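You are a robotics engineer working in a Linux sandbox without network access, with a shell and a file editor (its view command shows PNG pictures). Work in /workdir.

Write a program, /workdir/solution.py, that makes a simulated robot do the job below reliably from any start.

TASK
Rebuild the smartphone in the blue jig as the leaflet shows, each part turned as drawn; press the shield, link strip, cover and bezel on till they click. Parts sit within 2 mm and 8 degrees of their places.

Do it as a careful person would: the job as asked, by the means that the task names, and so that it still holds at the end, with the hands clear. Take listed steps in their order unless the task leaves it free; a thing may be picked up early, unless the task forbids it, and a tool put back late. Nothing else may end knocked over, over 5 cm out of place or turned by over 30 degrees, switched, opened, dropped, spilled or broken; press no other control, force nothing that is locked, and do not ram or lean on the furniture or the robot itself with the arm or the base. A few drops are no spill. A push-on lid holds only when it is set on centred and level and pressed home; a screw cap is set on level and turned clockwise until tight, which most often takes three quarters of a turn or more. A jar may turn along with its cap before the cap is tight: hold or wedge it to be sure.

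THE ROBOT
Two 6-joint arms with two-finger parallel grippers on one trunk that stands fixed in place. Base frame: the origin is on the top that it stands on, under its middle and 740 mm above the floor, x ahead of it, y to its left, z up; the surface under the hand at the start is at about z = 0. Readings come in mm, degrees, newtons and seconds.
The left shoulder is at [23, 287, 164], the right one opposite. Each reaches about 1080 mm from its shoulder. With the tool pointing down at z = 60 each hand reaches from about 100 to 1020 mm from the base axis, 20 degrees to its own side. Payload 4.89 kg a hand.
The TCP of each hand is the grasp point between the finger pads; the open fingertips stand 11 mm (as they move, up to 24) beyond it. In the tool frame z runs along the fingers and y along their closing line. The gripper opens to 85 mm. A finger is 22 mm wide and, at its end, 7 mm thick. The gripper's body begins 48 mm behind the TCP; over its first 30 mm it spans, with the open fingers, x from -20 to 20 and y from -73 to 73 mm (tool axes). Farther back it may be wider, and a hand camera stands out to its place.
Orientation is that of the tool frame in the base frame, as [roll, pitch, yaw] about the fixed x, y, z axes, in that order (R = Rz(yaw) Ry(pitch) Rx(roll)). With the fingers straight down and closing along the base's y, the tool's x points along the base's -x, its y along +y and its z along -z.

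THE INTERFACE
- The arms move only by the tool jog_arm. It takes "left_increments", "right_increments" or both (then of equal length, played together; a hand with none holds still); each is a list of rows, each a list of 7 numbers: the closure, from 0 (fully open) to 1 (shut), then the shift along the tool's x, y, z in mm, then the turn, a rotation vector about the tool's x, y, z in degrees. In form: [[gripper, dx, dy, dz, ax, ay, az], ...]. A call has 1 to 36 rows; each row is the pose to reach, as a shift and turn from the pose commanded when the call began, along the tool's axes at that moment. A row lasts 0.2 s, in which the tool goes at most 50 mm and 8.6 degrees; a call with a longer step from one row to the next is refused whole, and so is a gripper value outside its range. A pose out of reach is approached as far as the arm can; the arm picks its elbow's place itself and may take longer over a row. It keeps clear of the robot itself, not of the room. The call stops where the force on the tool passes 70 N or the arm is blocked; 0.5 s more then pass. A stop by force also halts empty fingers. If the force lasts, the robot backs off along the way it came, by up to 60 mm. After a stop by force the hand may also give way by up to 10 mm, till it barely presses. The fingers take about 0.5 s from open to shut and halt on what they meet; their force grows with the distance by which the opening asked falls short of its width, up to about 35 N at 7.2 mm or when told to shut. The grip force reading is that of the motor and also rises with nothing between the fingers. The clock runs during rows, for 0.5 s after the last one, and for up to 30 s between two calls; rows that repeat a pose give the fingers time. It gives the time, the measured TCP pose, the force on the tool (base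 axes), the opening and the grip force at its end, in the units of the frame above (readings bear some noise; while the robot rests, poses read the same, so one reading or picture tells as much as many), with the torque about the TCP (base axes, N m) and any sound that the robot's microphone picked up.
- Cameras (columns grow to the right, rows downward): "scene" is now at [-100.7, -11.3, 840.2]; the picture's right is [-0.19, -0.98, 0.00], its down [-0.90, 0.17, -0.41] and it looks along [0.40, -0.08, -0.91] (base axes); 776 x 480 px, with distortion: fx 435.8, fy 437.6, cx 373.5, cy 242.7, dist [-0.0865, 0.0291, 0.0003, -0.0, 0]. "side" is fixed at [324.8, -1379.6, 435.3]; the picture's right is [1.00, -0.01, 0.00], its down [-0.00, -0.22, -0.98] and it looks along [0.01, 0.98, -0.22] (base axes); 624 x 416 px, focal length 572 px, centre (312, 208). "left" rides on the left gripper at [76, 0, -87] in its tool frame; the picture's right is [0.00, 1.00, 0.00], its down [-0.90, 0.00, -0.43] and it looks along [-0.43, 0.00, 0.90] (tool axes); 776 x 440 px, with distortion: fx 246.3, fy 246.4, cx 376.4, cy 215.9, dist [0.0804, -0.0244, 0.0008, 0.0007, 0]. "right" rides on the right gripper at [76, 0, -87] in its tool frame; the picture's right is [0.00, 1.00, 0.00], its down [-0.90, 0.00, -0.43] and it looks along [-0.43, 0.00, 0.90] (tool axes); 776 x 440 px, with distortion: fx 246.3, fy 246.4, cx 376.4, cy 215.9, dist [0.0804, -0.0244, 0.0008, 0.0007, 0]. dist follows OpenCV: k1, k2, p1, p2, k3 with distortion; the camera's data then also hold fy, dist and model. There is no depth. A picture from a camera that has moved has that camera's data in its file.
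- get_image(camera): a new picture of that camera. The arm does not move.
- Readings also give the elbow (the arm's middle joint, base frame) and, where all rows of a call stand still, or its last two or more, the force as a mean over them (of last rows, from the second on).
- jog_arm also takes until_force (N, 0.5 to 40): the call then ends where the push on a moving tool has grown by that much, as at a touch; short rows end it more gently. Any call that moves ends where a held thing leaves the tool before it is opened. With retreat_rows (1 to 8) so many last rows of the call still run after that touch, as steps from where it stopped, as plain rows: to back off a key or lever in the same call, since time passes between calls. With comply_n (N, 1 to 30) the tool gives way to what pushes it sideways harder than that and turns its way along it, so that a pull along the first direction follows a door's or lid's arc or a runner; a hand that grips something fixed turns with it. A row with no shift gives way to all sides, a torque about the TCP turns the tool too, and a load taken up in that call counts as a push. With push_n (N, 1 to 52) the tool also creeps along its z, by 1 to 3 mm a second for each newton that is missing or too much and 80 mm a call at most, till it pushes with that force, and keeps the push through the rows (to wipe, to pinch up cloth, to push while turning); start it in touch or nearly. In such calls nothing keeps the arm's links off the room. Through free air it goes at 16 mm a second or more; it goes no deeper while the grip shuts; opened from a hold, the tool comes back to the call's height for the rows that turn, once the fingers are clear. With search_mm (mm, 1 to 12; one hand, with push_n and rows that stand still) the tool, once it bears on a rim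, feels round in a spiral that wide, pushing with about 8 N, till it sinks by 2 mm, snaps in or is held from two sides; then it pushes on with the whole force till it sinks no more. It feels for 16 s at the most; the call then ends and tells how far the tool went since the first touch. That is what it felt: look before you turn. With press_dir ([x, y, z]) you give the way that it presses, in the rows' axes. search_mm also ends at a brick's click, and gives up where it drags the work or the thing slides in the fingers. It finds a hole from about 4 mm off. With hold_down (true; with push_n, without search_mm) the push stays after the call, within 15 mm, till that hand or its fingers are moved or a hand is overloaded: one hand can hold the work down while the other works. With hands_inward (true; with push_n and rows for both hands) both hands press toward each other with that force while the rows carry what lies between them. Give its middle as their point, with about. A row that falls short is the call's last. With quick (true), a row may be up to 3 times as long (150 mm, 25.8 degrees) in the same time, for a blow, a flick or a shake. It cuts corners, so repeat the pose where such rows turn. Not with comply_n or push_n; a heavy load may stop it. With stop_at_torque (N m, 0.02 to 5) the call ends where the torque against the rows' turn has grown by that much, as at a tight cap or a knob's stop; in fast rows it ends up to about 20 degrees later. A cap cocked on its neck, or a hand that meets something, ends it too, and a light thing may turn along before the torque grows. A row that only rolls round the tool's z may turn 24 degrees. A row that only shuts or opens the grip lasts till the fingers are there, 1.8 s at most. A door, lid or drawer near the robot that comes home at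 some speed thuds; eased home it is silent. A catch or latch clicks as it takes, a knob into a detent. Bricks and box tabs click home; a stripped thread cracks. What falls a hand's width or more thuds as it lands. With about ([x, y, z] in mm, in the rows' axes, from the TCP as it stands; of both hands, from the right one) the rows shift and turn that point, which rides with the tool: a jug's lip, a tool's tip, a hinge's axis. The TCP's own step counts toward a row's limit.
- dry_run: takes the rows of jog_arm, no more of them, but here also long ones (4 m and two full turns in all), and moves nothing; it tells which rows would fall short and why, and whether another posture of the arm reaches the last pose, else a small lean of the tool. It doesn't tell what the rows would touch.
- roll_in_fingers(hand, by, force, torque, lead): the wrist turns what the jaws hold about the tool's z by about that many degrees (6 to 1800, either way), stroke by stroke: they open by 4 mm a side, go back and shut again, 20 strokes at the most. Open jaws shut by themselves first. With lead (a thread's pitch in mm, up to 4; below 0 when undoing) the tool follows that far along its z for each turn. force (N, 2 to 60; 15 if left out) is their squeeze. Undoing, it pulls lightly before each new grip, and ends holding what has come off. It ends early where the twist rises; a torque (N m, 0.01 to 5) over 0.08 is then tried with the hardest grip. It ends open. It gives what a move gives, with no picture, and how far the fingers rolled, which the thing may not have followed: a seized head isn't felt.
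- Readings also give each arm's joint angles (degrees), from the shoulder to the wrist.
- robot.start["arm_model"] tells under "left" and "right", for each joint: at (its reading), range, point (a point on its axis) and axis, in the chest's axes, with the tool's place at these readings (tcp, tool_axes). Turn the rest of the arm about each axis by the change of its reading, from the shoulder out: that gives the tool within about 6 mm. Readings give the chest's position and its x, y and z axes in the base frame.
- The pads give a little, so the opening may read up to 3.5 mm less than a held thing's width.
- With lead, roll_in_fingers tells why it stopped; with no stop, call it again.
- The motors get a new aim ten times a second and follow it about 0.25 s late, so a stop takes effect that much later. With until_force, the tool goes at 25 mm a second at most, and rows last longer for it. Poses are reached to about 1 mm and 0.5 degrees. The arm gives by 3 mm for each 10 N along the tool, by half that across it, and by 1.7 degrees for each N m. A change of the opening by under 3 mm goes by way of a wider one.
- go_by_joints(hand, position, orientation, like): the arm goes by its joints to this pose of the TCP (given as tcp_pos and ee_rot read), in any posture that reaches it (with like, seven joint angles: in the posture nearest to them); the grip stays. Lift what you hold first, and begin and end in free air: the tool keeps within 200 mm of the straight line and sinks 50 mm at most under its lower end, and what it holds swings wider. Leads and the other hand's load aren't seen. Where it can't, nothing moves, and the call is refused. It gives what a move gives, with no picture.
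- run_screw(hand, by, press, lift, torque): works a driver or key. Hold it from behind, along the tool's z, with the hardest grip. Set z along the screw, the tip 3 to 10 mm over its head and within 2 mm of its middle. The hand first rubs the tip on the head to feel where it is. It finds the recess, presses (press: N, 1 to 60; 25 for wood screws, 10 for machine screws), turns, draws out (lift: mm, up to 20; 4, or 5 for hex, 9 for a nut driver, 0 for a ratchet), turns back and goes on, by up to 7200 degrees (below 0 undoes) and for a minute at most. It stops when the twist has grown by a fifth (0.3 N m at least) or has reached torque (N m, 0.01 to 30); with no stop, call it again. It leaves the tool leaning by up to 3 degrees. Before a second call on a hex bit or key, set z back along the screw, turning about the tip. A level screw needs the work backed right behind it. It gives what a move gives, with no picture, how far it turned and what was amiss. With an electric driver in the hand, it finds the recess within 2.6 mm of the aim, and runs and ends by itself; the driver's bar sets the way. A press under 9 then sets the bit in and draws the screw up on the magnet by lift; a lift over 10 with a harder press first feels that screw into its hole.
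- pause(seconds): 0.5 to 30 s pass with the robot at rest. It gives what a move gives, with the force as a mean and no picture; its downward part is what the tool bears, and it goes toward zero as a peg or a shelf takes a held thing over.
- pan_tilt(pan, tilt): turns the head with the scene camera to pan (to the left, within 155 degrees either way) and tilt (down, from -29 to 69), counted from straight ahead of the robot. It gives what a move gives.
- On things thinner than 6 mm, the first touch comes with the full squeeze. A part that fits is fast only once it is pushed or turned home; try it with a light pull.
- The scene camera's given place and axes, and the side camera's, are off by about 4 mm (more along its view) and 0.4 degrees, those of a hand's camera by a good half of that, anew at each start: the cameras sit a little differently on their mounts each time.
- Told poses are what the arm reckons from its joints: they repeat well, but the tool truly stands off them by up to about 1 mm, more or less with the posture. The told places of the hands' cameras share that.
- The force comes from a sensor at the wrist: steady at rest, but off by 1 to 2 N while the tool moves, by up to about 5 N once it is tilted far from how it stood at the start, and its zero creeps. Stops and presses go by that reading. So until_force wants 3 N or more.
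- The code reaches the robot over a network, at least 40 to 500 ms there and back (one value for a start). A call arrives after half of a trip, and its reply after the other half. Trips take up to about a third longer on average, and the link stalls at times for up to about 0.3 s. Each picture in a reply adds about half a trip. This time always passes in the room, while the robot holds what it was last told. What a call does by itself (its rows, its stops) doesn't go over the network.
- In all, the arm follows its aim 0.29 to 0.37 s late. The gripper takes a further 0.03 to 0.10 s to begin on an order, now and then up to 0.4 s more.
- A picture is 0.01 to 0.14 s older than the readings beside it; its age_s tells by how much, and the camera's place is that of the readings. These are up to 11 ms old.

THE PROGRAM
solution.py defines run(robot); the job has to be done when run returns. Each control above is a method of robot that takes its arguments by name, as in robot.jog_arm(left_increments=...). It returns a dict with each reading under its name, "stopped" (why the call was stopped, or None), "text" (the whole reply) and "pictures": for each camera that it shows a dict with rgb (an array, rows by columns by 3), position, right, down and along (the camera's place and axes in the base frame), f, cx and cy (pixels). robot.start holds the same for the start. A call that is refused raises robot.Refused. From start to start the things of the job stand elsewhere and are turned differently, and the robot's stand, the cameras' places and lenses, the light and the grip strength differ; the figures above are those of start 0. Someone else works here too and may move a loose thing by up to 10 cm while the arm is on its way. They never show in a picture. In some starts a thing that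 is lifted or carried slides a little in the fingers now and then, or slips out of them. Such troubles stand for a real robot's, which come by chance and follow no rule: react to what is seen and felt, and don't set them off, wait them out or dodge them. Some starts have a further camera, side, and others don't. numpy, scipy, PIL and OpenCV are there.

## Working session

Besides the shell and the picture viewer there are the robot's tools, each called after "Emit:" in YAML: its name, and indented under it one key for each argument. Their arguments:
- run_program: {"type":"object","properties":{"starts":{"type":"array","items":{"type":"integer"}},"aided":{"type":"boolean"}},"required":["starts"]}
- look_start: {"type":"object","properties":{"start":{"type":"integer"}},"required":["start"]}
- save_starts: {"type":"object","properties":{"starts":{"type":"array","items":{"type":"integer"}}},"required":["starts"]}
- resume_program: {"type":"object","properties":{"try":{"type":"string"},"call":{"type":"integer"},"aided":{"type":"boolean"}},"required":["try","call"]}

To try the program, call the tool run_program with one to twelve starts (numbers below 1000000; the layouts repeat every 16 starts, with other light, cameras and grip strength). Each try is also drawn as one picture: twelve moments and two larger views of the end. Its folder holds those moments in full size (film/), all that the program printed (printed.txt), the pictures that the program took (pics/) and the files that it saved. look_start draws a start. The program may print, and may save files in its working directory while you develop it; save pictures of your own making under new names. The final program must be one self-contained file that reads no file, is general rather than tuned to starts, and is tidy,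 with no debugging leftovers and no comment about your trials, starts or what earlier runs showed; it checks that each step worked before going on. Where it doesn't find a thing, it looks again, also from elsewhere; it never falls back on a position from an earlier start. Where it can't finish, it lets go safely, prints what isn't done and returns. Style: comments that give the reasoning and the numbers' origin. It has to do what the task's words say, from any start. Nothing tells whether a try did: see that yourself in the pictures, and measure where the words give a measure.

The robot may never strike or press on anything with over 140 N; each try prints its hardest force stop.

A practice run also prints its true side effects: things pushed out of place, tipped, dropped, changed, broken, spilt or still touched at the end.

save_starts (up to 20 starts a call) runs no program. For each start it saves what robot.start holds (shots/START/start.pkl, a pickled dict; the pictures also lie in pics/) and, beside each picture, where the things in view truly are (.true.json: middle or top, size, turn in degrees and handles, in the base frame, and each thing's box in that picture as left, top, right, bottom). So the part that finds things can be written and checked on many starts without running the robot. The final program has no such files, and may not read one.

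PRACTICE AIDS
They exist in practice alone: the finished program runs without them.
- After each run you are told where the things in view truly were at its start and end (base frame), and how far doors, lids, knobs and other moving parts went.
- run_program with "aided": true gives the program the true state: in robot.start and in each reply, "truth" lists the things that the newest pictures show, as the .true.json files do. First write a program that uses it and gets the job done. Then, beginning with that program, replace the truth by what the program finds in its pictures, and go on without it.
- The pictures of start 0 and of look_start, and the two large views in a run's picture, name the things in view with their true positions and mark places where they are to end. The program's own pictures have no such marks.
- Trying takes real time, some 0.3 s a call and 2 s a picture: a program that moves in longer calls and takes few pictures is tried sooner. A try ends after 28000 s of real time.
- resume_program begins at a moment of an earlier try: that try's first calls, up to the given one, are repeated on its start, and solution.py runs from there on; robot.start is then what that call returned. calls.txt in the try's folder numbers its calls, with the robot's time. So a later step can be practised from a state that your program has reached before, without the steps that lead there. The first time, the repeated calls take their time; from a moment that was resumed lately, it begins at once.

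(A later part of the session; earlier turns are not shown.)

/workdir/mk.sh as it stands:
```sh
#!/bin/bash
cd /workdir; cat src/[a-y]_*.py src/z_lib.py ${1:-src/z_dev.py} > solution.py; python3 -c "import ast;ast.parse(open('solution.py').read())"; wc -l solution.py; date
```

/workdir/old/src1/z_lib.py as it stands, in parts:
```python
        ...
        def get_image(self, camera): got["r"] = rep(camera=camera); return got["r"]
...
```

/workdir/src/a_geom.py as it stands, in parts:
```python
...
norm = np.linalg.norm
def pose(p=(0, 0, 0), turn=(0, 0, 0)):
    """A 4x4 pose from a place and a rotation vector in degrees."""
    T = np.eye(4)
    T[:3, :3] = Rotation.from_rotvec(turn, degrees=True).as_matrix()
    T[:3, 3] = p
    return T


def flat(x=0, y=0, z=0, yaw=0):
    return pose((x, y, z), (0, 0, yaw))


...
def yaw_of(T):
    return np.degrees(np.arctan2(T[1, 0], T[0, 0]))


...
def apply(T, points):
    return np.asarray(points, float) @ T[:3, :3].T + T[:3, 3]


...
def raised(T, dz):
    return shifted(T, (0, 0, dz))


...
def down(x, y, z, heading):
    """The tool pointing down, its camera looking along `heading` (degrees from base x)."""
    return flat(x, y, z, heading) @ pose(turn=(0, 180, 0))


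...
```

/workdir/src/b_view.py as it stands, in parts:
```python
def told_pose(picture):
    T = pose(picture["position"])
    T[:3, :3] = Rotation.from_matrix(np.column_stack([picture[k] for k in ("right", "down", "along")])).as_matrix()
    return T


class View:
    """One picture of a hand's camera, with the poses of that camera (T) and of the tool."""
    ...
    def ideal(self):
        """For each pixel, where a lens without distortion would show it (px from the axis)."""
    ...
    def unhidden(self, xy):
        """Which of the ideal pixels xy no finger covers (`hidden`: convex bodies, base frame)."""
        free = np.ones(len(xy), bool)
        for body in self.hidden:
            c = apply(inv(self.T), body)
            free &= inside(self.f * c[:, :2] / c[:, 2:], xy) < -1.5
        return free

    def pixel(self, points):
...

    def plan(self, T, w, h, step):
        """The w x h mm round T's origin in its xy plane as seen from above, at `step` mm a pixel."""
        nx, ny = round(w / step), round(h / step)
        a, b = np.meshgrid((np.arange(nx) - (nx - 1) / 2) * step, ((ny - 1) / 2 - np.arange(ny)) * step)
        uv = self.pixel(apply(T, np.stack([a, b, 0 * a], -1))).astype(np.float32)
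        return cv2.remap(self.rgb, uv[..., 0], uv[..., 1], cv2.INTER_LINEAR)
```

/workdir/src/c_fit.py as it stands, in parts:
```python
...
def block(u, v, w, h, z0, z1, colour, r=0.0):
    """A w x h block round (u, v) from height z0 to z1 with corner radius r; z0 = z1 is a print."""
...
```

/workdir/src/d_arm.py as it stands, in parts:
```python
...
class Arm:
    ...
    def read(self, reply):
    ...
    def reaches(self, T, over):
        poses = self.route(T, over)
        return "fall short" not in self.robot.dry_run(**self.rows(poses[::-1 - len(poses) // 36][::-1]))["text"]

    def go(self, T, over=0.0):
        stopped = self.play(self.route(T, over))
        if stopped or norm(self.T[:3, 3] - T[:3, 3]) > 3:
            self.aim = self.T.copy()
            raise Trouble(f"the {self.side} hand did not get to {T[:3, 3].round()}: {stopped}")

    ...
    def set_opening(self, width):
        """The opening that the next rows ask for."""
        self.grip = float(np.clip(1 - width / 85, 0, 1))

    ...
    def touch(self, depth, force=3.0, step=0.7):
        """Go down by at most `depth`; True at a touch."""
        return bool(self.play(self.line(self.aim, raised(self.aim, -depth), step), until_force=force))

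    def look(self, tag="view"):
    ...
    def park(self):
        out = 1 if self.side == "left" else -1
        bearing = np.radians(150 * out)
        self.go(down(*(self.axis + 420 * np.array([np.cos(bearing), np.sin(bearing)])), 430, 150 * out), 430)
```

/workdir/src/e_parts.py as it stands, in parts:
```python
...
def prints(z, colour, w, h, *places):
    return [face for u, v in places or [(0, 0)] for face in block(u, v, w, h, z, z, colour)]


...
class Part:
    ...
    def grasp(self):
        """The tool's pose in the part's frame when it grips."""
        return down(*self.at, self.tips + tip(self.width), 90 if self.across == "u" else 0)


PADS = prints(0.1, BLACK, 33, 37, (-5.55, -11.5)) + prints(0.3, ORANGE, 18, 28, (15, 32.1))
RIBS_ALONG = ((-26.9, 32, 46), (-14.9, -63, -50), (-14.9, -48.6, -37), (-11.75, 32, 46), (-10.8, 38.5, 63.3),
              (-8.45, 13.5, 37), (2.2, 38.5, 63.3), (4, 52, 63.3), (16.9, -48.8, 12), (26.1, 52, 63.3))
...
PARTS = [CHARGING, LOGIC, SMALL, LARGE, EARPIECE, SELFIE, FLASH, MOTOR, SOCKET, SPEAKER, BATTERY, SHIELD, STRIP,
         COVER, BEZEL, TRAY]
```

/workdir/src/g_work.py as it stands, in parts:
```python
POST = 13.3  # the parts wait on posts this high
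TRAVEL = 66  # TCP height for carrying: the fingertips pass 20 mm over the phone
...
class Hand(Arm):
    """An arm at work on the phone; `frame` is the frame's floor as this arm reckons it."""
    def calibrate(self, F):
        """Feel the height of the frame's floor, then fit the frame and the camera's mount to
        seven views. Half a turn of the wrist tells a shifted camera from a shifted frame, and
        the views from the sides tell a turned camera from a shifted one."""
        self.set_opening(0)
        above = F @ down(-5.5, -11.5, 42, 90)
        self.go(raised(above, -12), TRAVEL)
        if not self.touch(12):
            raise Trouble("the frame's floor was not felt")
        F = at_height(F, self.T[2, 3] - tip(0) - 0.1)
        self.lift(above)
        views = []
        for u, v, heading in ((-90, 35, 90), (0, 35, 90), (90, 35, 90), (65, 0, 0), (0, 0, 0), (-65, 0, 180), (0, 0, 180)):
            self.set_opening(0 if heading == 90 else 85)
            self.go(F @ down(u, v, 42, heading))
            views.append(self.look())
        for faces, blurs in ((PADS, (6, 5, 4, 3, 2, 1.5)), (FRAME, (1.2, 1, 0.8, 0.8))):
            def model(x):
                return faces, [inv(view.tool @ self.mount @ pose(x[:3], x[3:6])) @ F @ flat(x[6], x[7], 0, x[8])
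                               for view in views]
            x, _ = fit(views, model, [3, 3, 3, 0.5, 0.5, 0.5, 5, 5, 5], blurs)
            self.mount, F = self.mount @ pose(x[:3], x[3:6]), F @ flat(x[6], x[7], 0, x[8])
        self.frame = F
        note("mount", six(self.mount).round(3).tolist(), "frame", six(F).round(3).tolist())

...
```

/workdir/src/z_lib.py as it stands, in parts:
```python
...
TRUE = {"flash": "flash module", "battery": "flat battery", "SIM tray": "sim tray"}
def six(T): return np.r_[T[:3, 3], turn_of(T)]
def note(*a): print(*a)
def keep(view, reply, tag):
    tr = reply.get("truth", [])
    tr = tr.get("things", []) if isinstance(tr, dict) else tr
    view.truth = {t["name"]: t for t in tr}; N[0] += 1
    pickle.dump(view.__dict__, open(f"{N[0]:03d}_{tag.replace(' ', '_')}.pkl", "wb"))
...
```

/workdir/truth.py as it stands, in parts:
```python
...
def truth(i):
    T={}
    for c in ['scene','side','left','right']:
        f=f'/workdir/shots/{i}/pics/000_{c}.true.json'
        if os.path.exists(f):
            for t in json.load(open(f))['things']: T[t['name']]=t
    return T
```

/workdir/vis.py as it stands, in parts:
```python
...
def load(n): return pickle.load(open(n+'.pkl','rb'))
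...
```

View /workdir/tmp/a.png

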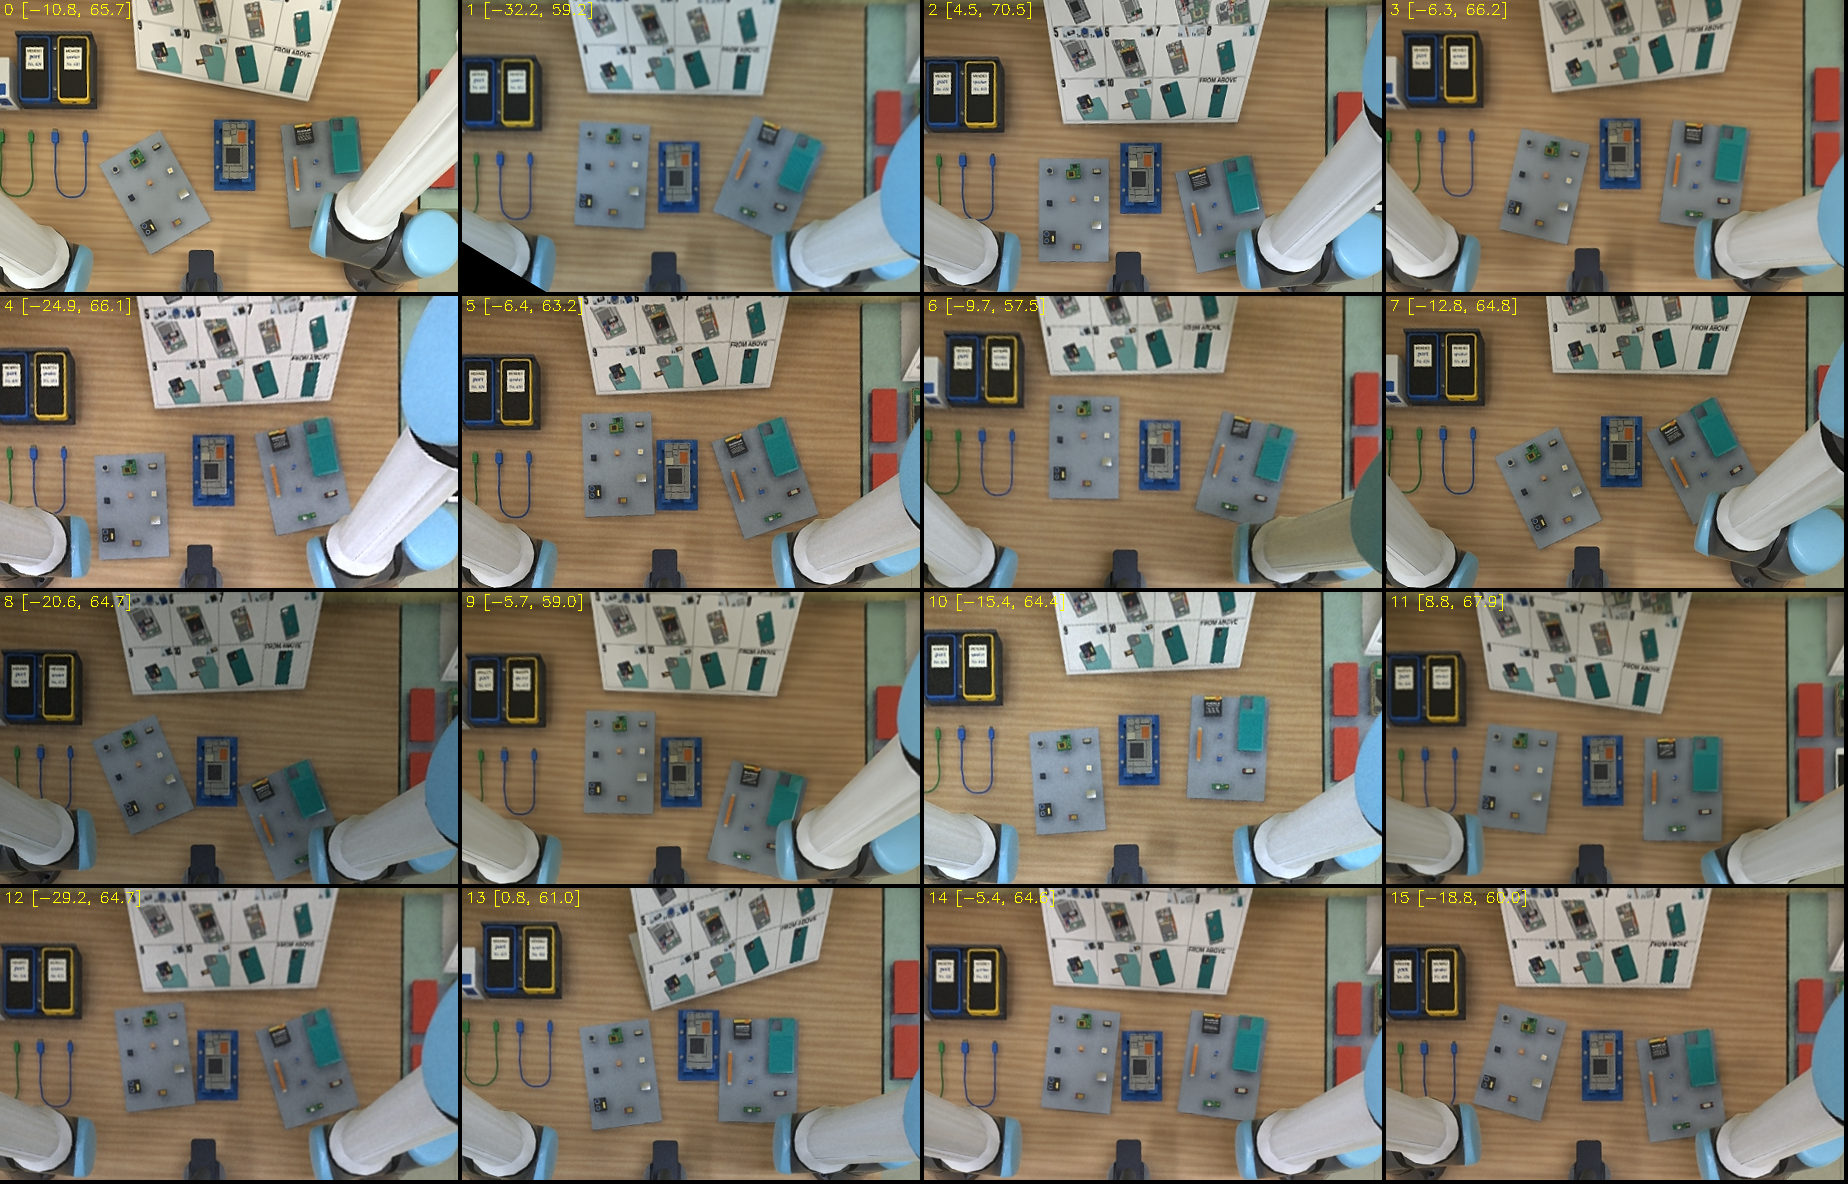

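```bash
cd /workdir && cat > src/f_find.py <<'E'


WOOD, MAT = (175, 135, 90), (125, 135, 145)
TINTS = np.float32([[0.58, 1.06, 0.61], [0.58, 0, -1.22], [0.58, -1.06, 0.61]])  # grey, and the two hues at 1.5 times


class Plan:
    """The level z round the point `middle` as the views show it, at `step` mm a pixel (rows: base x)."""

    def __init__(self, views, middle, z, size, step):
        self.step, self.z = step, z
        self.corner = np.subtract(middle, np.divide(size, 2))
        xy = self.corner + step * np.mgrid[:round(size[0] / step), :round(size[1] / step)].transpose(1, 2, 0)
        points = np.dstack([xy, np.full(xy.shape[:2], z)])
        total, weights = np.zeros(points.shape), np.full(xy.shape[:2], 1e-30)
        for view in views:
            u, v = view.pixel(points).astype(np.float32).transpose(2, 0, 1)
            rgb = cv2.remap(view.rgb, u, v, cv2.INTER_LINEAR)
            # The view that looks most steeply at a point has nearly all the say there.
            weight = cv2.remap(view.clear(), u, v, cv2.INTER_NEAREST) * (norm(points - view.T[:3, 3], axis=2) / 100) ** -30
            total, weights = total + rgb * weight[..., None], weights + weight
        self.known = weights > 2e-30
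        self.rgb = (total / weights[..., None]).astype(np.float32)
        self.rgb[~self.known] = self.rgb[self.known].mean(0) if self.known.any() else 0

    def matches(self, faces, ground, yaws, count=1):
        """The best places of a model that lies on the colour `ground`, as (likeness, pose).

        The likeness is a correlation, 1 at best, so brightness and colour cast matter little."""
        corners = np.vstack([face[0][:, :2] for face in faces])
        coarse = max(1, int(np.sqrt(np.ptp(corners, axis=0).prod()) / 16 / self.step))  # 16 pixels a side will do
        step, (h, w) = self.step * coarse, np.array(self.known.shape) // coarse
        image = cv2.resize(self.rgb[:h * coarse, :w * coarse], (w, h), interpolation=cv2.INTER_AREA) @ TINTS
        image = np.dstack([image, (image ** 2).sum(2)])
        best, turned = np.full((h, w), -1.0), np.zeros((h, w))
        for yaw in yaws:
            shape, mask = stencil(faces, ground, yaw, step)
            sums = cv2.filter2D(image, -1, mask)
            spread = sums[..., 3] - (sums[..., :3] ** 2).sum(2) / mask.sum() + mask.sum() * 20 ** 2  # 20: mere grain
            score = sum(cv2.filter2D(image[..., c], -1, shape[..., c]) for c in range(3)) / np.sqrt(spread)
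            turned[score > best], best = yaw, np.maximum(score, best)
        found = []
        for _ in range(count):
            i, j = np.unravel_index(np.argmax(best), best.shape)
            x, y = self.corner + step * np.array([i, j]) + (step - self.step) / 2
            found.append((best[i, j], flat(x, y, self.z, turned[i, j])))
            cv2.circle(best, (j, i), int(np.abs(corners).max() / step) + 2, -1, -1)
        return found


def stencil(faces, ground, yaw, step):
    """A model drawn from above with a rim of ground, less its mean and of length 1; and its mask."""
    outlines = [apply(flat(yaw=yaw), face[0])[:, 1::-1] / step for face in faces]
    half = np.ceil(np.abs(np.vstack(outlines)).max(0)).astype(int) + 4
    size = 4 * (2 * half[::-1] + 1)
    rgb, mask = np.full((*size, 3), ground, np.float32), np.zeros(size, np.float32)
    for outline, face in zip(outlines, faces):
        hull = cv2.convexHull(np.round(4 * (outline + half) + 1.5).astype(np.int32))
        cv2.fillConvexPoly(rgb, hull, face[1].tolist())
        cv2.fillConvexPoly(mask, hull, 1)
    rgb, mask = (cv2.resize(a, None, fx=0.25, fy=0.25, interpolation=cv2.INTER_AREA)
                 for a in (rgb, cv2.dilate(mask, np.ones((21, 21)))))
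    shape = cv2.GaussianBlur(rgb, (0, 0), 0.7) @ TINTS
    shape -= (shape * mask[..., None]).sum((0, 1)) / mask.sum()
    return shape * mask[..., None] / np.sqrt((shape ** 2 * mask[..., None]).sum()), mask
E
python3 - <<'E'
s=open('/workdir/src/b_view.py').read()
i=s.index('    def plan(self')
s=s[:i]+'''    def clear(self):
        """1 for each pixel of the picture that no finger covers."""
        h, w = self.rgb.shape[:2]
        return self.unhidden(self.ideal.reshape(-1, 2)).reshape(h, w).astype(np.uint8)
'''
open('/workdir/src/b_view.py','w').write(s)
E
cat >> dev.py <<'E'
def _plan(self, T, w, h, step):
    nx, ny = round(w / step), round(h / step)
    a, b = np.meshgrid((np.arange(nx) - (nx - 1) / 2) * step, ((ny - 1) / 2 - np.arange(ny)) * step)
    uv = self.pixel(apply(T, np.stack([a, b, 0 * a], -1))).astype(np.float32)
    return cv2.remap(self.rgb, uv[..., 0], uv[..., 1], cv2.INTER_LINEAR)
View.plan=_plan
E
cat > t26.py <<'E'
from dev import *
JIG = block(0,0,98,168,0,0,(25,65,140))+block(0,0,60,132,0,0,(130,130,125))+PADS
for s in range(16):
    d=pickle.load(open(f'shots/{s}/start.pkl','rb')); P=d['pictures']['scene']
    v=View(P,np.eye(4),told_pose(P)); t=time.time()
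    p=Plan([v],(400,0),23,(700,1200),2)
    m=p.matches(JIG,WOOD,range(-180,180,6),3)
    print(s,[(round(float(a),2),G[:2,3],yaw_of(G).round()) for a,G in m],round(time.time()-t,1))
E
python3 t26.py
```

```text
0 [(0.74, array([325., -77.]), np.float64(-90.0)), (0.37, array([293., 147.]), np.float64(-150.0)), (0.37, array([173.,  75.]), np.float64(30.0))] 0.5
1 [(0.79, array([277., -29.]), np.float64(-90.0)), (0.37, array([197., 131.]), np.float64(-6.0)), (0.31, array([ 301., -293.]), np.float64(60.0))] 0.5
2 [(0.78, array([269., -29.]), np.float64(-90.0)), (0.34, array([261., 131.]), np.float64(-180.0)), (0.32, array([149., 163.]), np.float64(-90.0))] 0.5
3 [(0.72, array([333., -69.]), np.float64(-90.0)), (0.39, array([173., 123.]), np.float64(-12.0)), (0.37, array([317.,  91.]), np.float64(168.0))] 0.5
4 [(0.78, array([277., -21.]), np.float64(-90.0)), (0.38, array([261., 171.]), np.float64(-180.0)), (0.36, array([117., 163.]), np.float64(0.0))] 0.5
5 [(0.75, array([269., -29.]), np.float64(-90.0)), (0.33, array([ 309., -253.]), np.float64(108.0)), (0.32, array([245., 147.]), np.float64(-90.0))] 0.5
6 [(0.79, array([317., -77.]), np.float64(-90.0)), (0.39, array([ 325., -301.]), np.float64(-30.0)), (0.32, array([253., 107.]), np.float64(-6.0))] 0.5
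7 [(0.78, array([325., -77.]), np.float64(-90.0)), (0.38, array([301., 123.]), np.float64(-150.0)), (0.35, array([173.,  67.]), np.float64(30.0))] 0.5
8 [(0.74, array([269., -29.]), np.float64(-90.0)), (0.36, array([ 197., -229.]), np.float64(108.0)), (0.29, array([205., 155.]), np.float64(-66.0))] 0.6
9 [(0.75, array([269., -37.]), np.float64(-90.0)), (0.31, array([ 221., -237.]), np.float64(-18.0)), (0.3, array([245., 139.]), np.float64(-90.0))] 0.5
10 [(0.79, array([317., -29.]), np.float64(-90.0)), (0.37, array([165., 139.]), np.float64(6.0)), (0.34, array([ 373., -245.]), np.float64(-24.0))] 0.5
11 [(0.81, array([269., -29.]), np.float64(-90.0)), (0.32, array([317., 163.]), np.float64(-180.0)), (0.31, array([ 277., -229.]), np.float64(-12.0))] 0.5
12 [(0.71, array([277., -37.]), np.float64(-90.0)), (0.32, array([ 309., -269.]), np.float64(108.0)), (0.3, array([237., 147.]), np.float64(-84.0))] 0.5
13 [(0.65, array([325., -77.]), np.float64(-90.0)), (0.38, array([173.,  99.]), np.float64(12.0)), (0.35, array([317., 115.]), np.float64(-168.0))] 0.5
14 [(0.74, array([269., -37.]), np.float64(-90.0)), (0.32, array([205., 123.]), np.float64(-6.0)), (0.3, array([ 309., -261.]), np.float64(78.0))] 0.5
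15 [(0.81, array([269., -29.]), np.float64(-90.0)), (0.34, array([ 261., -245.]), np.float64(102.0)), (0.32, array([205., 179.]), np.float64(-18.0))] 0.5
```

```bash
cd /workdir && python3 - <<'E'
s=open('src/f_find.py').read()
s=s.replace('''def matches(self, faces, ground, yaws, count=1):''','''def matches(self, faces, ground, yaws, count=1, detail=16):''')
s=s.replace('''/ 16 / self.step))  # 16 pixels a side will do''','''/ detail / self.step))''')
s=s.replace('''The likeness is a correlation, 1 at best, so brightness and colour cast matter little."""''','''The likeness is a correlation, 1 at best, so brightness and colour cast matter little.
        Large models are compared more coarsely, at about `detail` pixels a side."""''')
open('src/f_find.py','w').write(s)
s=open('src/e_parts.py').read()
s=s.replace('''RIBS_ALONG =''','''JIG = prints(0, (25, 65, 140), 98, 168) + prints(0, (130, 130, 125), 60, 132) + PADS
RIBS_ALONG =''')
open('src/e_parts.py','w').write(s)
s=open('src/g_work.py').read()
s=s.replace('''        self.set_opening(0)
        above = F @ down(-5.5, -11.5, 42, 90)
        self.go(raised(above, -12), TRAVEL)
        if not self.touch(12):
''','''        self.set_opening(85)
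        self.go(F @ down(0, 30, 110, 90), 400)
        plan = Plan([self.look("jig")], F[:2, 3], F[2, 3], (220, 220), 1)
        likeness, F = plan.matches(JIG, WOOD, yaw_of(F) + np.arange(-6, 7, 2), detail=100)[0]
        note("jig", likeness, six(F))
        self.set_opening(0)
        above = F @ down(-5.5, -11.5, 42, 90)
        self.go(raised(above, -8), TRAVEL)
        if not self.touch(20):
''')
open('src/g_work.py','w').write(s)
E
cat > src/z_dev.py <<'E'


def run(robot):
    L, R = Hand(robot, "left"), Hand(robot, "right")
    L.park(); R.park()
    robot.pan_tilt(pan=-10, tilt=62)
    reply = robot.get_image(camera="scene"); P = reply["pictures"]["scene"]
    v = View(P, np.eye(4), told_pose(P)); keep(v, reply, "scene")
    like, F = Plan([v], (400, 0), 23, (700, 1200), 2).matches(JIG, WOOD, range(-180, 180, 6), detail=28)[0]
    note("scene", like, six(F))
    R.calibrate(F); R.park(); L.calibrate(F)
    F = L.frame
    L.set_opening(85); truth = {}
    for y in range(330, -451, -110):
        T = down(F[0, 3] - 20, F[1, 3] + y, 120, -90)
        if L.reaches(T, 120):
            L.go(T, 120); truth.update(L.look("survey").truth)
        else: note("no reach", y)
    truth.update(v.truth)
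    for part in PARTS:
        t = truth.get(TRUE.get(part.name, part.name))
        if not t: note("no truth", part.name); continue
        G = flat(*t["centre"][:2], POST, t["yaw"])
        over = raised(G @ part.grasp(), 14); L.set_opening(part.width + 24)
        tops = [over @ pose(turn=(0, 0, turn)) @ pose((-70, 0, 0)) for turn in (0, -90, 90, 180)]
        ok = [T[0, 3] < max(F[0, 3] + 60, G[0, 3] + 25) and L.reaches(T, TRAVEL) for T in tops]
        if not all(ok[:1]) or not L.reaches(G @ part.grasp(), TRAVEL): note(part.name, ok, L.reaches(G @ part.grasp(), TRAVEL))
        if any(ok):
            L.go(tops[ok.index(True)], TRAVEL); L.look(part.name + " a")
    L.park()
E
./mk.sh
```

```text
740 solution.py
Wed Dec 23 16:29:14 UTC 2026
```

Emit:
run_program:
  starts: [100,101,102,103,104,105,106,107]
  aided: true

```text
start 100: the program crashed; ended at 94 s after 32 calls; force stops 0; side effects: none; picture: runs/021_start100/film.png
truly, at the start (base frame, mm): large camera middle [277.0, 226.0, 16.0], turned -83.0 degrees; small camera middle [201.0, 223.0, 16.0], turned -87.0 degrees; selfie camera middle [214.0, 167.0, 15.0], turned -83.0 degrees; flash module middle [216.0, 111.0, 15.0], turned -92.0 degrees; earpiece middle [282.0, 114.0, 15.0], turned -87.0 degrees; loudspeaker middle [214.0, -308.0, 15.0], turned -75.0 degrees; headphone socket middle [227.0, -232.0, 15.0], turned -81.0 degrees; flat battery middle [342.0, -185.0, 15.0], turned -75.0 degrees; charging board middle [162.0, -251.0, 15.0], turned -78.0 degrees; logic board middle [280.0, 170.0, 15.0], turned -84.0 degrees; sim tray middle [100.0, 153.0, 14.0], turned -88.0 degrees; steel shield middle [154.0, 109.0, 14.0], turned -88.0 degrees; link strip middle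 [246.0, -177.0, 14.0], turned -78.0 degrees; back cover middle [326.0, -285.0, 15.0], turned -78.0 degrees; camera bezel middle [119.0, 219.0, 15.0], turned -88.0 degrees; smartphone leaflet middle [530.0, -102.0, 133.0], turned -88.0 degrees
truly, at the end (base frame, mm): large camera middle [277.0, 226.0, 16.0], turned -83.0 degrees; small camera middle [201.0, 223.0, 16.0], turned -87.0 degrees; selfie camera middle [214.0, 167.0, 15.0], turned -83.0 degrees; flash module middle [216.0, 111.0, 15.0], turned -92.0 degrees; earpiece middle [282.0, 114.0, 15.0], turned -87.0 degrees; loudspeaker middle [214.0, -308.0, 15.0], turned -75.0 degrees; headphone socket middle [227.0, -232.0, 15.0], turned -81.0 degrees; flat battery middle [342.0, -185.0, 15.0], turned -75.0 degrees; charging board middle [162.0, -251.0, 15.0], turned -78.0 degrees; logic board middle [280.0, 170.0, 15.0], turned -84.0 degrees; sim tray middle [100.0, 153.0, 14.0], turned -88.0 degrees; steel shield middle [154.0, 109.0, 14.0], turned -88.0 degrees; link strip middle [246.0, -177.0, 14.0], turned -78.0 degrees; back cover middle [326.0, -285.0, 15.0], turned -78.0 degrees; camera bezel middle [119.0, 219.0, 15.0], turned -88.0 degrees; smartphone frame middle [277.0, -30.0, 23.0], turned -90.0 degrees
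scene 0.796724796295166 [267. -31.  23.   0.   0. -90.]
jig 0.5749636292457581 [275. -31.  23.   0.   0. -90.]
mount [74.586, 1.506, -91.366, -19.76, -20.093, 88.289] frame [277.205, -29.975, 23.3, 0.0, 0.0, -89.91]
Traceback (most recent call last):
  File "solution.py", line 721, in run
    R.calibrate(F); R.park(); L.calibrate(F)
                              ~~~~~~~~~~~^^^
  File "solution.py", line 552, in calibrate
    self.go(F @ down(0, 30, 110, 90), 400)
    ~~~~~~~^^^^^^^^^^^^^^^^^^^^^^^^^^^^^^^
  File "solution.py", line 310, in go
    raise Trouble(f"the {self.side} hand did not get to {T[:3, 3].round()}: {stopped}")
<run_path>.Trouble: the left hand did not get to [297. -31. 133.]: None

start 101: the program ran to its end; ended at 257 s after 178 calls; force stops 0; side effects: none; picture: runs/021_start101/film.png
truly, at the start (base frame, mm): large camera middle [389.0, 172.0, 16.0], turned -84.0 degrees; small camera middle [313.0, 169.0, 16.0], turned -88.0 degrees; selfie camera middle [325.0, 114.0, 15.0], turned -83.0 degrees; flash module middle [327.0, 58.0, 15.0], turned -92.0 degrees; earpiece middle [393.0, 60.0, 15.0], turned -87.0 degrees; vibration motor middle [284.0, -214.0, 15.0], turned -73.0 degrees; loudspeaker middle [230.0, -308.0, 15.0], turned -68.0 degrees; headphone socket middle [233.0, -231.0, 15.0], turned -75.0 degrees; flat battery middle [341.0, -171.0, 15.0], turned -68.0 degrees; charging board middle [171.0, -259.0, 15.0], turned -71.0 degrees; logic board middle [391.0, 116.0, 15.0], turned -84.0 degrees; sim tray middle [212.0, 101.0, 14.0], turned -88.0 degrees; steel shield middle [265.0, 56.0, 14.0], turned -88.0 degrees; link strip middle [245.0, -174.0, 14.0], turned -71.0 degrees; back cover middle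 [338.0, -272.0, 15.0], turned -71.0 degrees; camera bezel middle [231.0, 167.0, 15.0], turned -88.0 degrees
truly, at the end (base frame, mm): large camera middle [389.0, 172.0, 16.0], turned -84.0 degrees; small camera middle [313.0, 169.0, 16.0], turned -88.0 degrees; selfie camera middle [325.0, 114.0, 15.0], turned -83.0 degrees; flash module middle [327.0, 58.0, 15.0], turned -92.0 degrees; earpiece middle [393.0, 60.0, 15.0], turned -87.0 degrees; vibration motor middle [284.0, -214.0, 15.0], turned -73.0 degrees; loudspeaker middle [230.0, -308.0, 15.0], turned -68.0 degrees; headphone socket middle [233.0, -231.0, 15.0], turned -75.0 degrees; flat battery middle [341.0, -171.0, 15.0], turned -68.0 degrees; charging board middle [171.0, -259.0, 15.0], turned -71.0 degrees; logic board middle [391.0, 116.0, 15.0], turned -84.0 degrees; sim tray middle [212.0, 101.0, 14.0], turned -88.0 degrees; steel shield middle [265.0, 56.0, 14.0], turned -88.0 degrees; link strip middle [245.0, -174.0, 14.0], turned -71.0 degrees; back cover middle [338.0, -272.0, 15.0], turned -71.0 degrees; camera bezel middle [231.0, 167.0, 15.0], turned -88.0 degrees
scene 0.7478843927383423 [279. -35.  23.   0.   0. -90.]
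jig 0.576237678527832 [277. -30.  23.   0.   0. -90.]
mount [75.796, -0.64, -86.47, -19.719, -19.588, 88.569] frame [276.533, -30.97, 22.6, -0.0, -0.0, -90.119]
jig 0.6024808287620544 [276. -29.  23.   0.   0. -90.]
mount [75.208, -0.941, -83.474, -19.878, -20.103, 88.309] frame [276.969, -30.039, 22.7, -0.0, -0.0, -90.033]
no reach -440
small camera [np.False_, True, True, True] True
large camera [np.False_, True, True, False] True
earpiece [False, np.False_, False, True] False
vibration motor [np.False_, False, True, True] True
battery [np.False_, True, np.False_, True] True
back cover [np.False_, True, True, True] True

start 102: the program ran to its end; ended at 221 s after 180 calls; force stops 0; side effects: none; picture: runs/021_start102/film.png
truly, at the start (base frame, mm): large camera middle [432.0, 160.0, 16.0], turned -86.0 degrees; small camera middle [356.0, 160.0, 16.0], turned -90.0 degrees; selfie camera middle [366.0, 104.0, 15.0], turned -85.0 degrees; flash module middle [366.0, 48.0, 15.0], turned -94.0 degrees; earpiece middle [432.0, 48.0, 15.0], turned -89.0 degrees; vibration motor middle [319.0, -276.0, 15.0], turned -107.0 degrees; loudspeaker middle [220.0, -322.0, 15.0], turned -103.0 degrees; headphone socket middle [267.0, -261.0, 15.0], turned -109.0 degrees; flat battery middle [390.0, -274.0, 15.0], turned -102.0 degrees; charging board middle [200.0, -248.0, 15.0], turned -106.0 degrees; logic board middle [432.0, 104.0, 15.0], turned -86.0 degrees; sim tray middle [252.0, 95.0, 14.0], turned -90.0 degrees; steel shield middle [304.0, 48.0, 14.0], turned -90.0 degrees; link strip middle [310.0, -221.0, 14.0], turned -106.0 degrees; back cover middle [330.0, -354.0, 15.0], turned -106.0 degrees; camera bezel middle [274.0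, 160.0, 15.0], turned -90.0 degrees
truly, at the end (base frame, mm): large camera middle [432.0, 160.0, 16.0], turned -86.0 degrees; small camera middle [356.0, 160.0, 16.0], turned -90.0 degrees; selfie camera middle [366.0, 104.0, 15.0], turned -85.0 degrees; flash module middle [366.0, 48.0, 15.0], turned -94.0 degrees; earpiece middle [432.0, 48.0, 15.0], turned -89.0 degrees; loudspeaker middle [220.0, -322.0, 15.0], turned -103.0 degrees; headphone socket middle [267.0, -261.0, 15.0], turned -109.0 degrees; flat battery middle [390.0, -274.0, 15.0], turned -102.0 degrees; charging board middle [200.0, -248.0, 15.0], turned -106.0 degrees; logic board middle [432.0, 104.0, 15.0], turned -86.0 degrees; sim tray middle [252.0, 95.0, 14.0], turned -90.0 degrees; steel shield middle [304.0, 48.0, 14.0], turned -90.0 degrees; link strip middle [310.0, -221.0, 14.0], turned -106.0 degrees; back cover middle [330.0, -354.0, 15.0], turned -106.0 degrees; camera bezel middle [274.0, 160.0, 15.0], turned -90.0 degrees
scene 0.7594696283340454 [323. -71.  23.   0.   0. -90.]
jig 0.5696927905082703 [326. -77.  23.   0.   0. -90.]
mount [74.15, -2.783, -85.32, -19.636, -19.733, 88.38] frame [327.139, -79.959, 22.9, 0.0, 0.0, -89.906]
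jig 0.5732139348983765 [324. -83.  23.   0.   0. -90.]
mount [75.265, 2.816, -90.329, -20.159, -19.964, 88.151] frame [326.393, -79.175, 22.7, 0.0, 0.0, -89.781]
no reach -440
small camera [np.False_, True, True, True] True
large camera [np.False_, True, True, False] True
earpiece [False, np.False_, False, True] False
battery [np.False_, False, True, True] True
back cover [np.False_, True, True, True] True

start 103: the program crashed; ended at 96 s after 32 calls; force stops 0; side effects: none; picture: runs/021_start103/film.png
truly, at the start (base frame, mm): large camera middle [293.0, 185.0, 16.0], turned -60.0 degrees; small camera middle [225.0, 152.0, 16.0], turned -64.0 degrees; selfie camera middle [258.0, 106.0, 15.0], turned -60.0 degrees; flash module middle [282.0, 56.0, 15.0], turned -69.0 degrees; earpiece middle [342.0, 84.0, 15.0], turned -63.0 degrees; vibration motor middle [316.0, -251.0, 15.0], turned -64.0 degrees; loudspeaker middle [277.0, -353.0, 15.0], turned -59.0 degrees; headphone socket middle [268.0, -276.0, 15.0], turned -66.0 degrees; flat battery middle [366.0, -200.0, 15.0], turned -59.0 degrees; charging board middle [211.0, -313.0, 15.0], turned -62.0 degrees; logic board middle [318.0, 135.0, 15.0], turned -60.0 degrees; sim tray middle [159.0, 49.0, 14.0], turned -64.0 degrees; steel shield middle [226.0, 29.0, 14.0], turned -64.0 degrees; link strip middle [272.0, -218.0, 14.0], turned -62.0 degrees; back cover middle [378.0, -300.0, 15.0], turned -62.0 degrees; camera bezel middle [151.0, 117.0, 15.0], turned -64.0 degrees
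truly, at the end (base frame, mm): large camera middle [293.0, 185.0, 16.0], turned -60.0 degrees; small camera middle [225.0, 152.0, 16.0], turned -64.0 degrees; selfie camera middle [258.0, 106.0, 15.0], turned -60.0 degrees; flash module middle [282.0, 56.0, 15.0], turned -69.0 degrees; earpiece middle [342.0, 84.0, 15.0], turned -63.0 degrees; loudspeaker middle [277.0, -353.0, 15.0], turned -59.0 degrees; headphone socket middle [268.0, -276.0, 15.0], turned -66.0 degrees; flat battery middle [366.0, -200.0, 15.0], turned -59.0 degrees; charging board middle [211.0, -313.0, 15.0], turned -62.0 degrees; logic board middle [318.0, 135.0, 15.0], turned -60.0 degrees; sim tray middle [159.0, 49.0, 14.0], turned -64.0 degrees; steel shield middle [226.0, 29.0, 14.0], turned -64.0 degrees; link strip middle [272.0, -218.0, 14.0], turned -62.0 degrees; back cover middle [378.0, -300.0, 15.0], turned -62.0 degrees; camera bezel middle [151.0, 117.0, 15.0], turned -64.0 degrees; smartphone frame middle [327.0, -80.0, 23.0], turned -90.0 degrees
scene 0.7362275719642639 [327. -83.  23.   0.   0. -90.]
jig 0.5269396901130676 [327. -83.  23.   0.   0. -90.]
mount [76.713, 2.683, -91.427, -20.198, -20.292, 88.394] frame [326.718, -79.974, 22.6, 0.0, 0.0, -89.977]
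Traceback (most recent call last):
  File "solution.py", line 721, in run
    R.calibrate(F); R.park(); L.calibrate(F)
                              ~~~~~~~~~~~^^^
  File "solution.py", line 552, in calibrate
    self.go(F @ down(0, 30, 110, 90), 400)
    ~~~~~~~^^^^^^^^^^^^^^^^^^^^^^^^^^^^^^^
  File "solution.py", line 310, in go
    raise Trouble(f"the {self.side} hand did not get to {T[:3, 3].round()}: {stopped}")
<run_path>.Trouble: the left hand did not get to [357. -83. 133.]: None

start 104: the program ran to its end; ended at 222 s after 180 calls; force stops 0; side effects: none; picture: runs/021_start104/film.png
truly, at the start (base frame, mm): large camera middle [326.0, 237.0, 16.0], turned -62.0 degrees; small camera middle [256.0, 207.0, 16.0], turned -67.0 degrees; selfie camera middle [287.0, 160.0, 15.0], turned -62.0 degrees; flash module middle [309.0, 108.0, 15.0], turned -71.0 degrees; earpiece middle [370.0, 134.0, 15.0], turned -66.0 degrees; loudspeaker middle [124.0, -286.0, 15.0], turned -65.0 degrees; headphone socket middle [123.0, -209.0, 15.0], turned -71.0 degrees; flat battery middle [227.0, -142.0, 15.0], turned -64.0 degrees; charging board middle [62.0, -240.0, 15.0], turned -67.0 degrees; logic board middle [348.0, 186.0, 15.0], turned -63.0 degrees; sim tray middle [186.0, 106.0, 14.0], turned -67.0 degrees; steel shield middle [252.0, 84.0, 14.0], turned -67.0 degrees; link strip middle [131.0, -151.0, 14.0], turned -68.0 degrees; back cover middle [230.0, -243.0, 15.0], turned -68.0 degrees; camera bezel middle [180.0, 175.0, 15.0], turned -67.0 degrees; smartphone leaflet middle [567.0, -29.0, 133.0], turned -87.0 degrees
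truly, at the end (base frame, mm): large camera middle [326.0, 237.0, 16.0], turned -62.0 degrees; small camera middle [256.0, 207.0, 16.0], turned -67.0 degrees; selfie camera middle [287.0, 160.0, 15.0], turned -62.0 degrees; flash module middle [309.0, 108.0, 15.0], turned -71.0 degrees; earpiece middle [370.0, 134.0, 15.0], turned -66.0 degrees; vibration motor middle [173.0, -188.0, 15.0], turned -69.0 degrees; loudspeaker middle [124.0, -286.0, 15.0], turned -65.0 degrees; headphone socket middle [123.0, -209.0, 15.0], turned -71.0 degrees; flat battery middle [227.0, -142.0, 15.0], turned -64.0 degrees; charging board middle [62.0, -240.0, 15.0], turned -67.0 degrees; logic board middle [348.0, 186.0, 15.0], turned -63.0 degrees; sim tray middle [186.0, 106.0, 14.0], turned -67.0 degrees; steel shield middle [252.0, 84.0, 14.0], turned -67.0 degrees; link strip middle [131.0, -151.0, 14.0], turned -68.0 degrees; back cover middle [230.0, -243.0, 15.0], turned -68.0 degrees; camera bezel middle [180.0, 175.0, 15.0], turned -67.0 degrees
scene 0.77635657787323 [267. -35.  23.   0.   0. -90.]
jig 0.6266075968742371 [275. -29.  23.   0.   0. -90.]
mount [74.261, -2.158, -85.234, -20.244, -19.874, 88.582] frame [277.083, -29.928, 22.9, 0.0, 0.0, -89.995]
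jig 0.5816545486450195 [279. -30.  23.   0.   0. -90.]
mount [78.835, 0.701, -90.724, -20.254, -20.045, 88.53] frame [276.962, -29.867, 22.7, 0.0, 0.0, -89.978]
no reach -440
charging board [False, True, False, True] True
logic board [np.False_, np.False_, True, True] True
large camera [np.False_, True, np.False_, True] True
earpiece [np.False_, np.False_, False, True] False
loudspeaker [False, True, False, False] True

start 105: the program crashed; ended at 97 s after 32 calls; force stops 0; side effects: none; picture: runs/021_start105/film.png
truly, at the start (base frame, mm): large camera middle [391.0, 175.0, 16.0], turned -87.0 degrees; small camera middle [315.0, 176.0, 16.0], turned -91.0 degrees; selfie camera middle [324.0, 120.0, 15.0], turned -86.0 degrees; flash module middle [322.0, 64.0, 15.0], turned -95.0 degrees; earpiece middle [388.0, 63.0, 15.0], turned -90.0 degrees; loudspeaker middle [93.0, -248.0, 15.0], turned -102.0 degrees; headphone socket middle [138.0, -186.0, 15.0], turned -108.0 degrees; flat battery middle [262.0, -195.0, 15.0], turned -101.0 degrees; charging board middle [71.0, -174.0, 15.0], turned -104.0 degrees; logic board middle [390.0, 119.0, 15.0], turned -87.0 degrees; sim tray middle [209.0, 113.0, 14.0], turned -91.0 degrees; steel shield middle [261.0, 65.0, 14.0], turned -91.0 degrees; link strip middle [180.0, -145.0, 14.0], turned -105.0 degrees; back cover middle [203.0, -277.0, 15.0], turned -105.0 degrees; camera bezel middle [233.0, 178.0, 15.0], turned -91.0 degrees; yellow phone middle [459.0, 345.0, 31.0], turned -90.0 degrees
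truly, at the end (base frame, mm): large camera middle [391.0, 175.0, 16.0], turned -87.0 degrees; small camera middle [315.0, 176.0, 16.0], turned -91.0 degrees; selfie camera middle [324.0, 120.0, 15.0], turned -86.0 degrees; flash module middle [322.0, 64.0, 15.0], turned -95.0 degrees; earpiece middle [388.0, 63.0, 15.0], turned -90.0 degrees; vibration motor middle [190.0, -199.0, 15.0], turned -106.0 degrees; loudspeaker middle [93.0, -248.0, 15.0], turned -102.0 degrees; headphone socket middle [138.0, -186.0, 15.0], turned -108.0 degrees; flat battery middle [262.0, -195.0, 15.0], turned -101.0 degrees; charging board middle [71.0, -174.0, 15.0], turned -104.0 degrees; logic board middle [390.0, 119.0, 15.0], turned -87.0 degrees; sim tray middle [209.0, 113.0, 14.0], turned -91.0 degrees; steel shield middle [261.0, 65.0, 14.0], turned -91.0 degrees; link strip middle [180.0, -145.0, 14.0], turned -105.0 degrees; back cover middle [203.0, -277.0, 15.0], turned -105.0 degrees; camera bezel middle [233.0, 178.0, 15.0], turned -91.0 degrees
scene 0.7822233438491821 [267. -23.  23.   0.   0. -90.]
jig 0.5910715460777283 [278. -35.  23.   0.   0. -90.]
mount [74.796, 3.34, -89.459, -19.736, -19.211, 88.284] frame [277.04, -30.156, 22.9, -0.0, -0.0, -90.055]
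Traceback (most recent call last):
  File "solution.py", line 721, in run
    R.calibrate(F); R.park(); L.calibrate(F)
                              ~~~~~~~~~~~^^^
  File "solution.py", line 552, in calibrate
    self.go(F @ down(0, 30, 110, 90), 400)
    ~~~~~~~^^^^^^^^^^^^^^^^^^^^^^^^^^^^^^^
  File "solution.py", line 310, in go
    raise Trouble(f"the {self.side} hand did not get to {T[:3, 3].round()}: {stopped}")
<run_path>.Trouble: the left hand did not get to [297. -23. 133.]: None

start 106: the program ran to its end; ended at 284 s after 181 calls; force stops 0; side effects: none; picture: runs/021_start106/film.png
truly, at the start (base frame, mm): large camera middle [336.0, 206.0, 16.0], turned -82.0 degrees; small camera middle [260.0, 201.0, 16.0], turned -86.0 degrees; selfie camera middle [274.0, 146.0, 15.0], turned -81.0 degrees; flash module middle [278.0, 90.0, 15.0], turned -90.0 degrees; earpiece middle [344.0, 95.0, 15.0], turned -85.0 degrees; vibration motor middle [355.0, -225.0, 15.0], turned -95.0 degrees; loudspeaker middle [269.0, -293.0, 15.0], turned -90.0 degrees; headphone socket middle [301.0, -222.0, 15.0], turned -97.0 degrees; flat battery middle [424.0, -207.0, 15.0], turned -90.0 degrees; charging board middle [232.0, -224.0, 15.0], turned -93.0 degrees; logic board middle [340.0, 151.0, 15.0], turned -82.0 degrees; sim tray middle [161.0, 129.0, 14.0], turned -86.0 degrees; steel shield middle [216.0, 86.0, 14.0], turned -86.0 degrees; link strip middle [334.0, -174.0, 14.0], turned -93.0 degrees; back cover middle [382.0, -299.0, 15.0], turned -93.0 degrees; camera bezel middle [178.0, 195.0, 15.0], turned -86.0 degrees
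truly, at the end (base frame, mm): large camera middle [336.0, 206.0, 16.0], turned -82.0 degrees; small camera middle [260.0, 201.0, 16.0], turned -86.0 degrees; selfie camera middle [274.0, 146.0, 15.0], turned -81.0 degrees; flash module middle [278.0, 90.0, 15.0], turned -90.0 degrees; earpiece middle [344.0, 95.0, 15.0], turned -85.0 degrees; vibration motor middle [355.0, -225.0, 15.0], turned -95.0 degrees; loudspeaker middle [269.0, -293.0, 15.0], turned -90.0 degrees; headphone socket middle [301.0, -222.0, 15.0], turned -97.0 degrees; flat battery middle [424.0, -207.0, 15.0], turned -90.0 degrees; charging board middle [232.0, -224.0, 15.0], turned -93.0 degrees; logic board middle [340.0, 151.0, 15.0], turned -82.0 degrees; sim tray middle [161.0, 129.0, 14.0], turned -86.0 degrees; steel shield middle [216.0, 86.0, 14.0], turned -86.0 degrees; link strip middle [334.0, -174.0, 14.0], turned -93.0 degrees; back cover middle [382.0, -299.0, 15.0], turned -93.0 degrees; camera bezel middle [178.0, 195.0, 15.0], turned -86.0 degrees
scene 0.7900549173355103 [315. -27.  23.   0.   0. -90.]
jig 0.5989140272140503 [325. -31.  23.   0.   0. -90.]
mount [75.168, 0.302, -86.889, -19.979, -20.148, 88.327] frame [326.999, -30.091, 22.7, 0.0, 0.0, -89.964]
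jig 0.5771557688713074 [327. -32.  23.   0.   0. -90.]
mount [76.058, 0.758, -90.607, -20.155, -20.134, 88.421] frame [327.13, -30.136, 23.1, 0.0, 0.0, -89.991]
no reach -440
large camera [np.False_, True, True, True] True
earpiece [False, np.False_, False, True] False
vibration motor [np.False_, True, True, True] True
battery [np.False_, True, True, True] True
link strip [np.False_, True, True, False] True
back cover [np.False_, True, True, False] True

start 107: the program ran to its end; ended at 223 s after 181 calls; force stops 0; side effects: none; picture: runs/021_start107/film.png
truly, at the start (base frame, mm): large camera middle [353.0, 223.0, 16.0], turned -93.0 degrees; small camera middle [278.0, 233.0, 16.0], turned -97.0 degrees; selfie camera middle [280.0, 176.0, 15.0], turned -93.0 degrees; flash module middle [273.0, 121.0, 15.0], turned -102.0 degrees; earpiece middle [339.0, 112.0, 15.0], turned -96.0 degrees; vibration motor middle [255.0, -203.0, 15.0], turned -92.0 degrees; loudspeaker middle [171.0, -273.0, 15.0], turned -88.0 degrees; headphone socket middle [201.0, -201.0, 15.0], turned -94.0 degrees; flat battery middle [323.0, -182.0, 15.0], turned -87.0 degrees; charging board middle [132.0, -206.0, 15.0], turned -91.0 degrees; logic board middle [346.0, 168.0, 15.0], turned -93.0 degrees; sim tray middle [166.0, 182.0, 14.0], turned -97.0 degrees; steel shield middle [212.0, 129.0, 14.0], turned -97.0 degrees; link strip middle [232.0, -152.0, 14.0], turned -91.0 degrees; back cover middle [285.0, -275.0, 15.0], turned -91.0 degrees; camera bezel middle [196.0, 243.0, 15.0], turned -97.0 degrees
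truly, at the end (base frame, mm): large camera middle [353.0, 223.0, 16.0], turned -93.0 degrees; small camera middle [278.0, 233.0, 16.0], turned -97.0 degrees; selfie camera middle [280.0, 176.0, 15.0], turned -93.0 degrees; flash module middle [273.0, 121.0, 15.0], turned -102.0 degrees; earpiece middle [339.0, 112.0, 15.0], turned -96.0 degrees; loudspeaker middle [171.0, -273.0, 15.0], turned -88.0 degrees; headphone socket middle [201.0, -201.0, 15.0], turned -94.0 degrees; flat battery middle [323.0, -182.0, 15.0], turned -87.0 degrees; charging board middle [132.0, -206.0, 15.0], turned -91.0 degrees; logic board middle [346.0, 168.0, 15.0], turned -93.0 degrees; sim tray middle [166.0, 182.0, 14.0], turned -97.0 degrees; steel shield middle [212.0, 129.0, 14.0], turned -97.0 degrees; link strip middle [232.0, -152.0, 14.0], turned -91.0 degrees; back cover middle [285.0, -275.0, 15.0], turned -91.0 degrees; camera bezel middle [196.0, 243.0, 15.0], turned -97.0 degrees
scene 0.8083266615867615 [271. -15.  23.   0.   0. -90.]
jig 0.6174596548080444 [277. -31.  23.   0.   0. -90.]
mount [73.946, 0.328, -84.848, -20.019, -19.648, 88.578] frame [277.136, -29.922, 22.9, 0.0, 0.0, -89.987]
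jig 0.6077337265014648 [277. -30.  23.   0.   0. -90.]
mount [75.355, 1.07, -87.321, -19.978, -19.833, 88.526] frame [276.741, -29.854, 23.1, -0.0, -0.0, -90.022]
no reach -440
small camera [np.False_, True, True, True] True
large camera [np.False_, True, True, False] True
earpiece [False, np.False_, False, True] False
loudspeaker [False, True, True, True] True
battery [np.False_, True, True, True] True
back cover [np.False_, True, True, False] True
camera bezel [True, False, False, False] False
```

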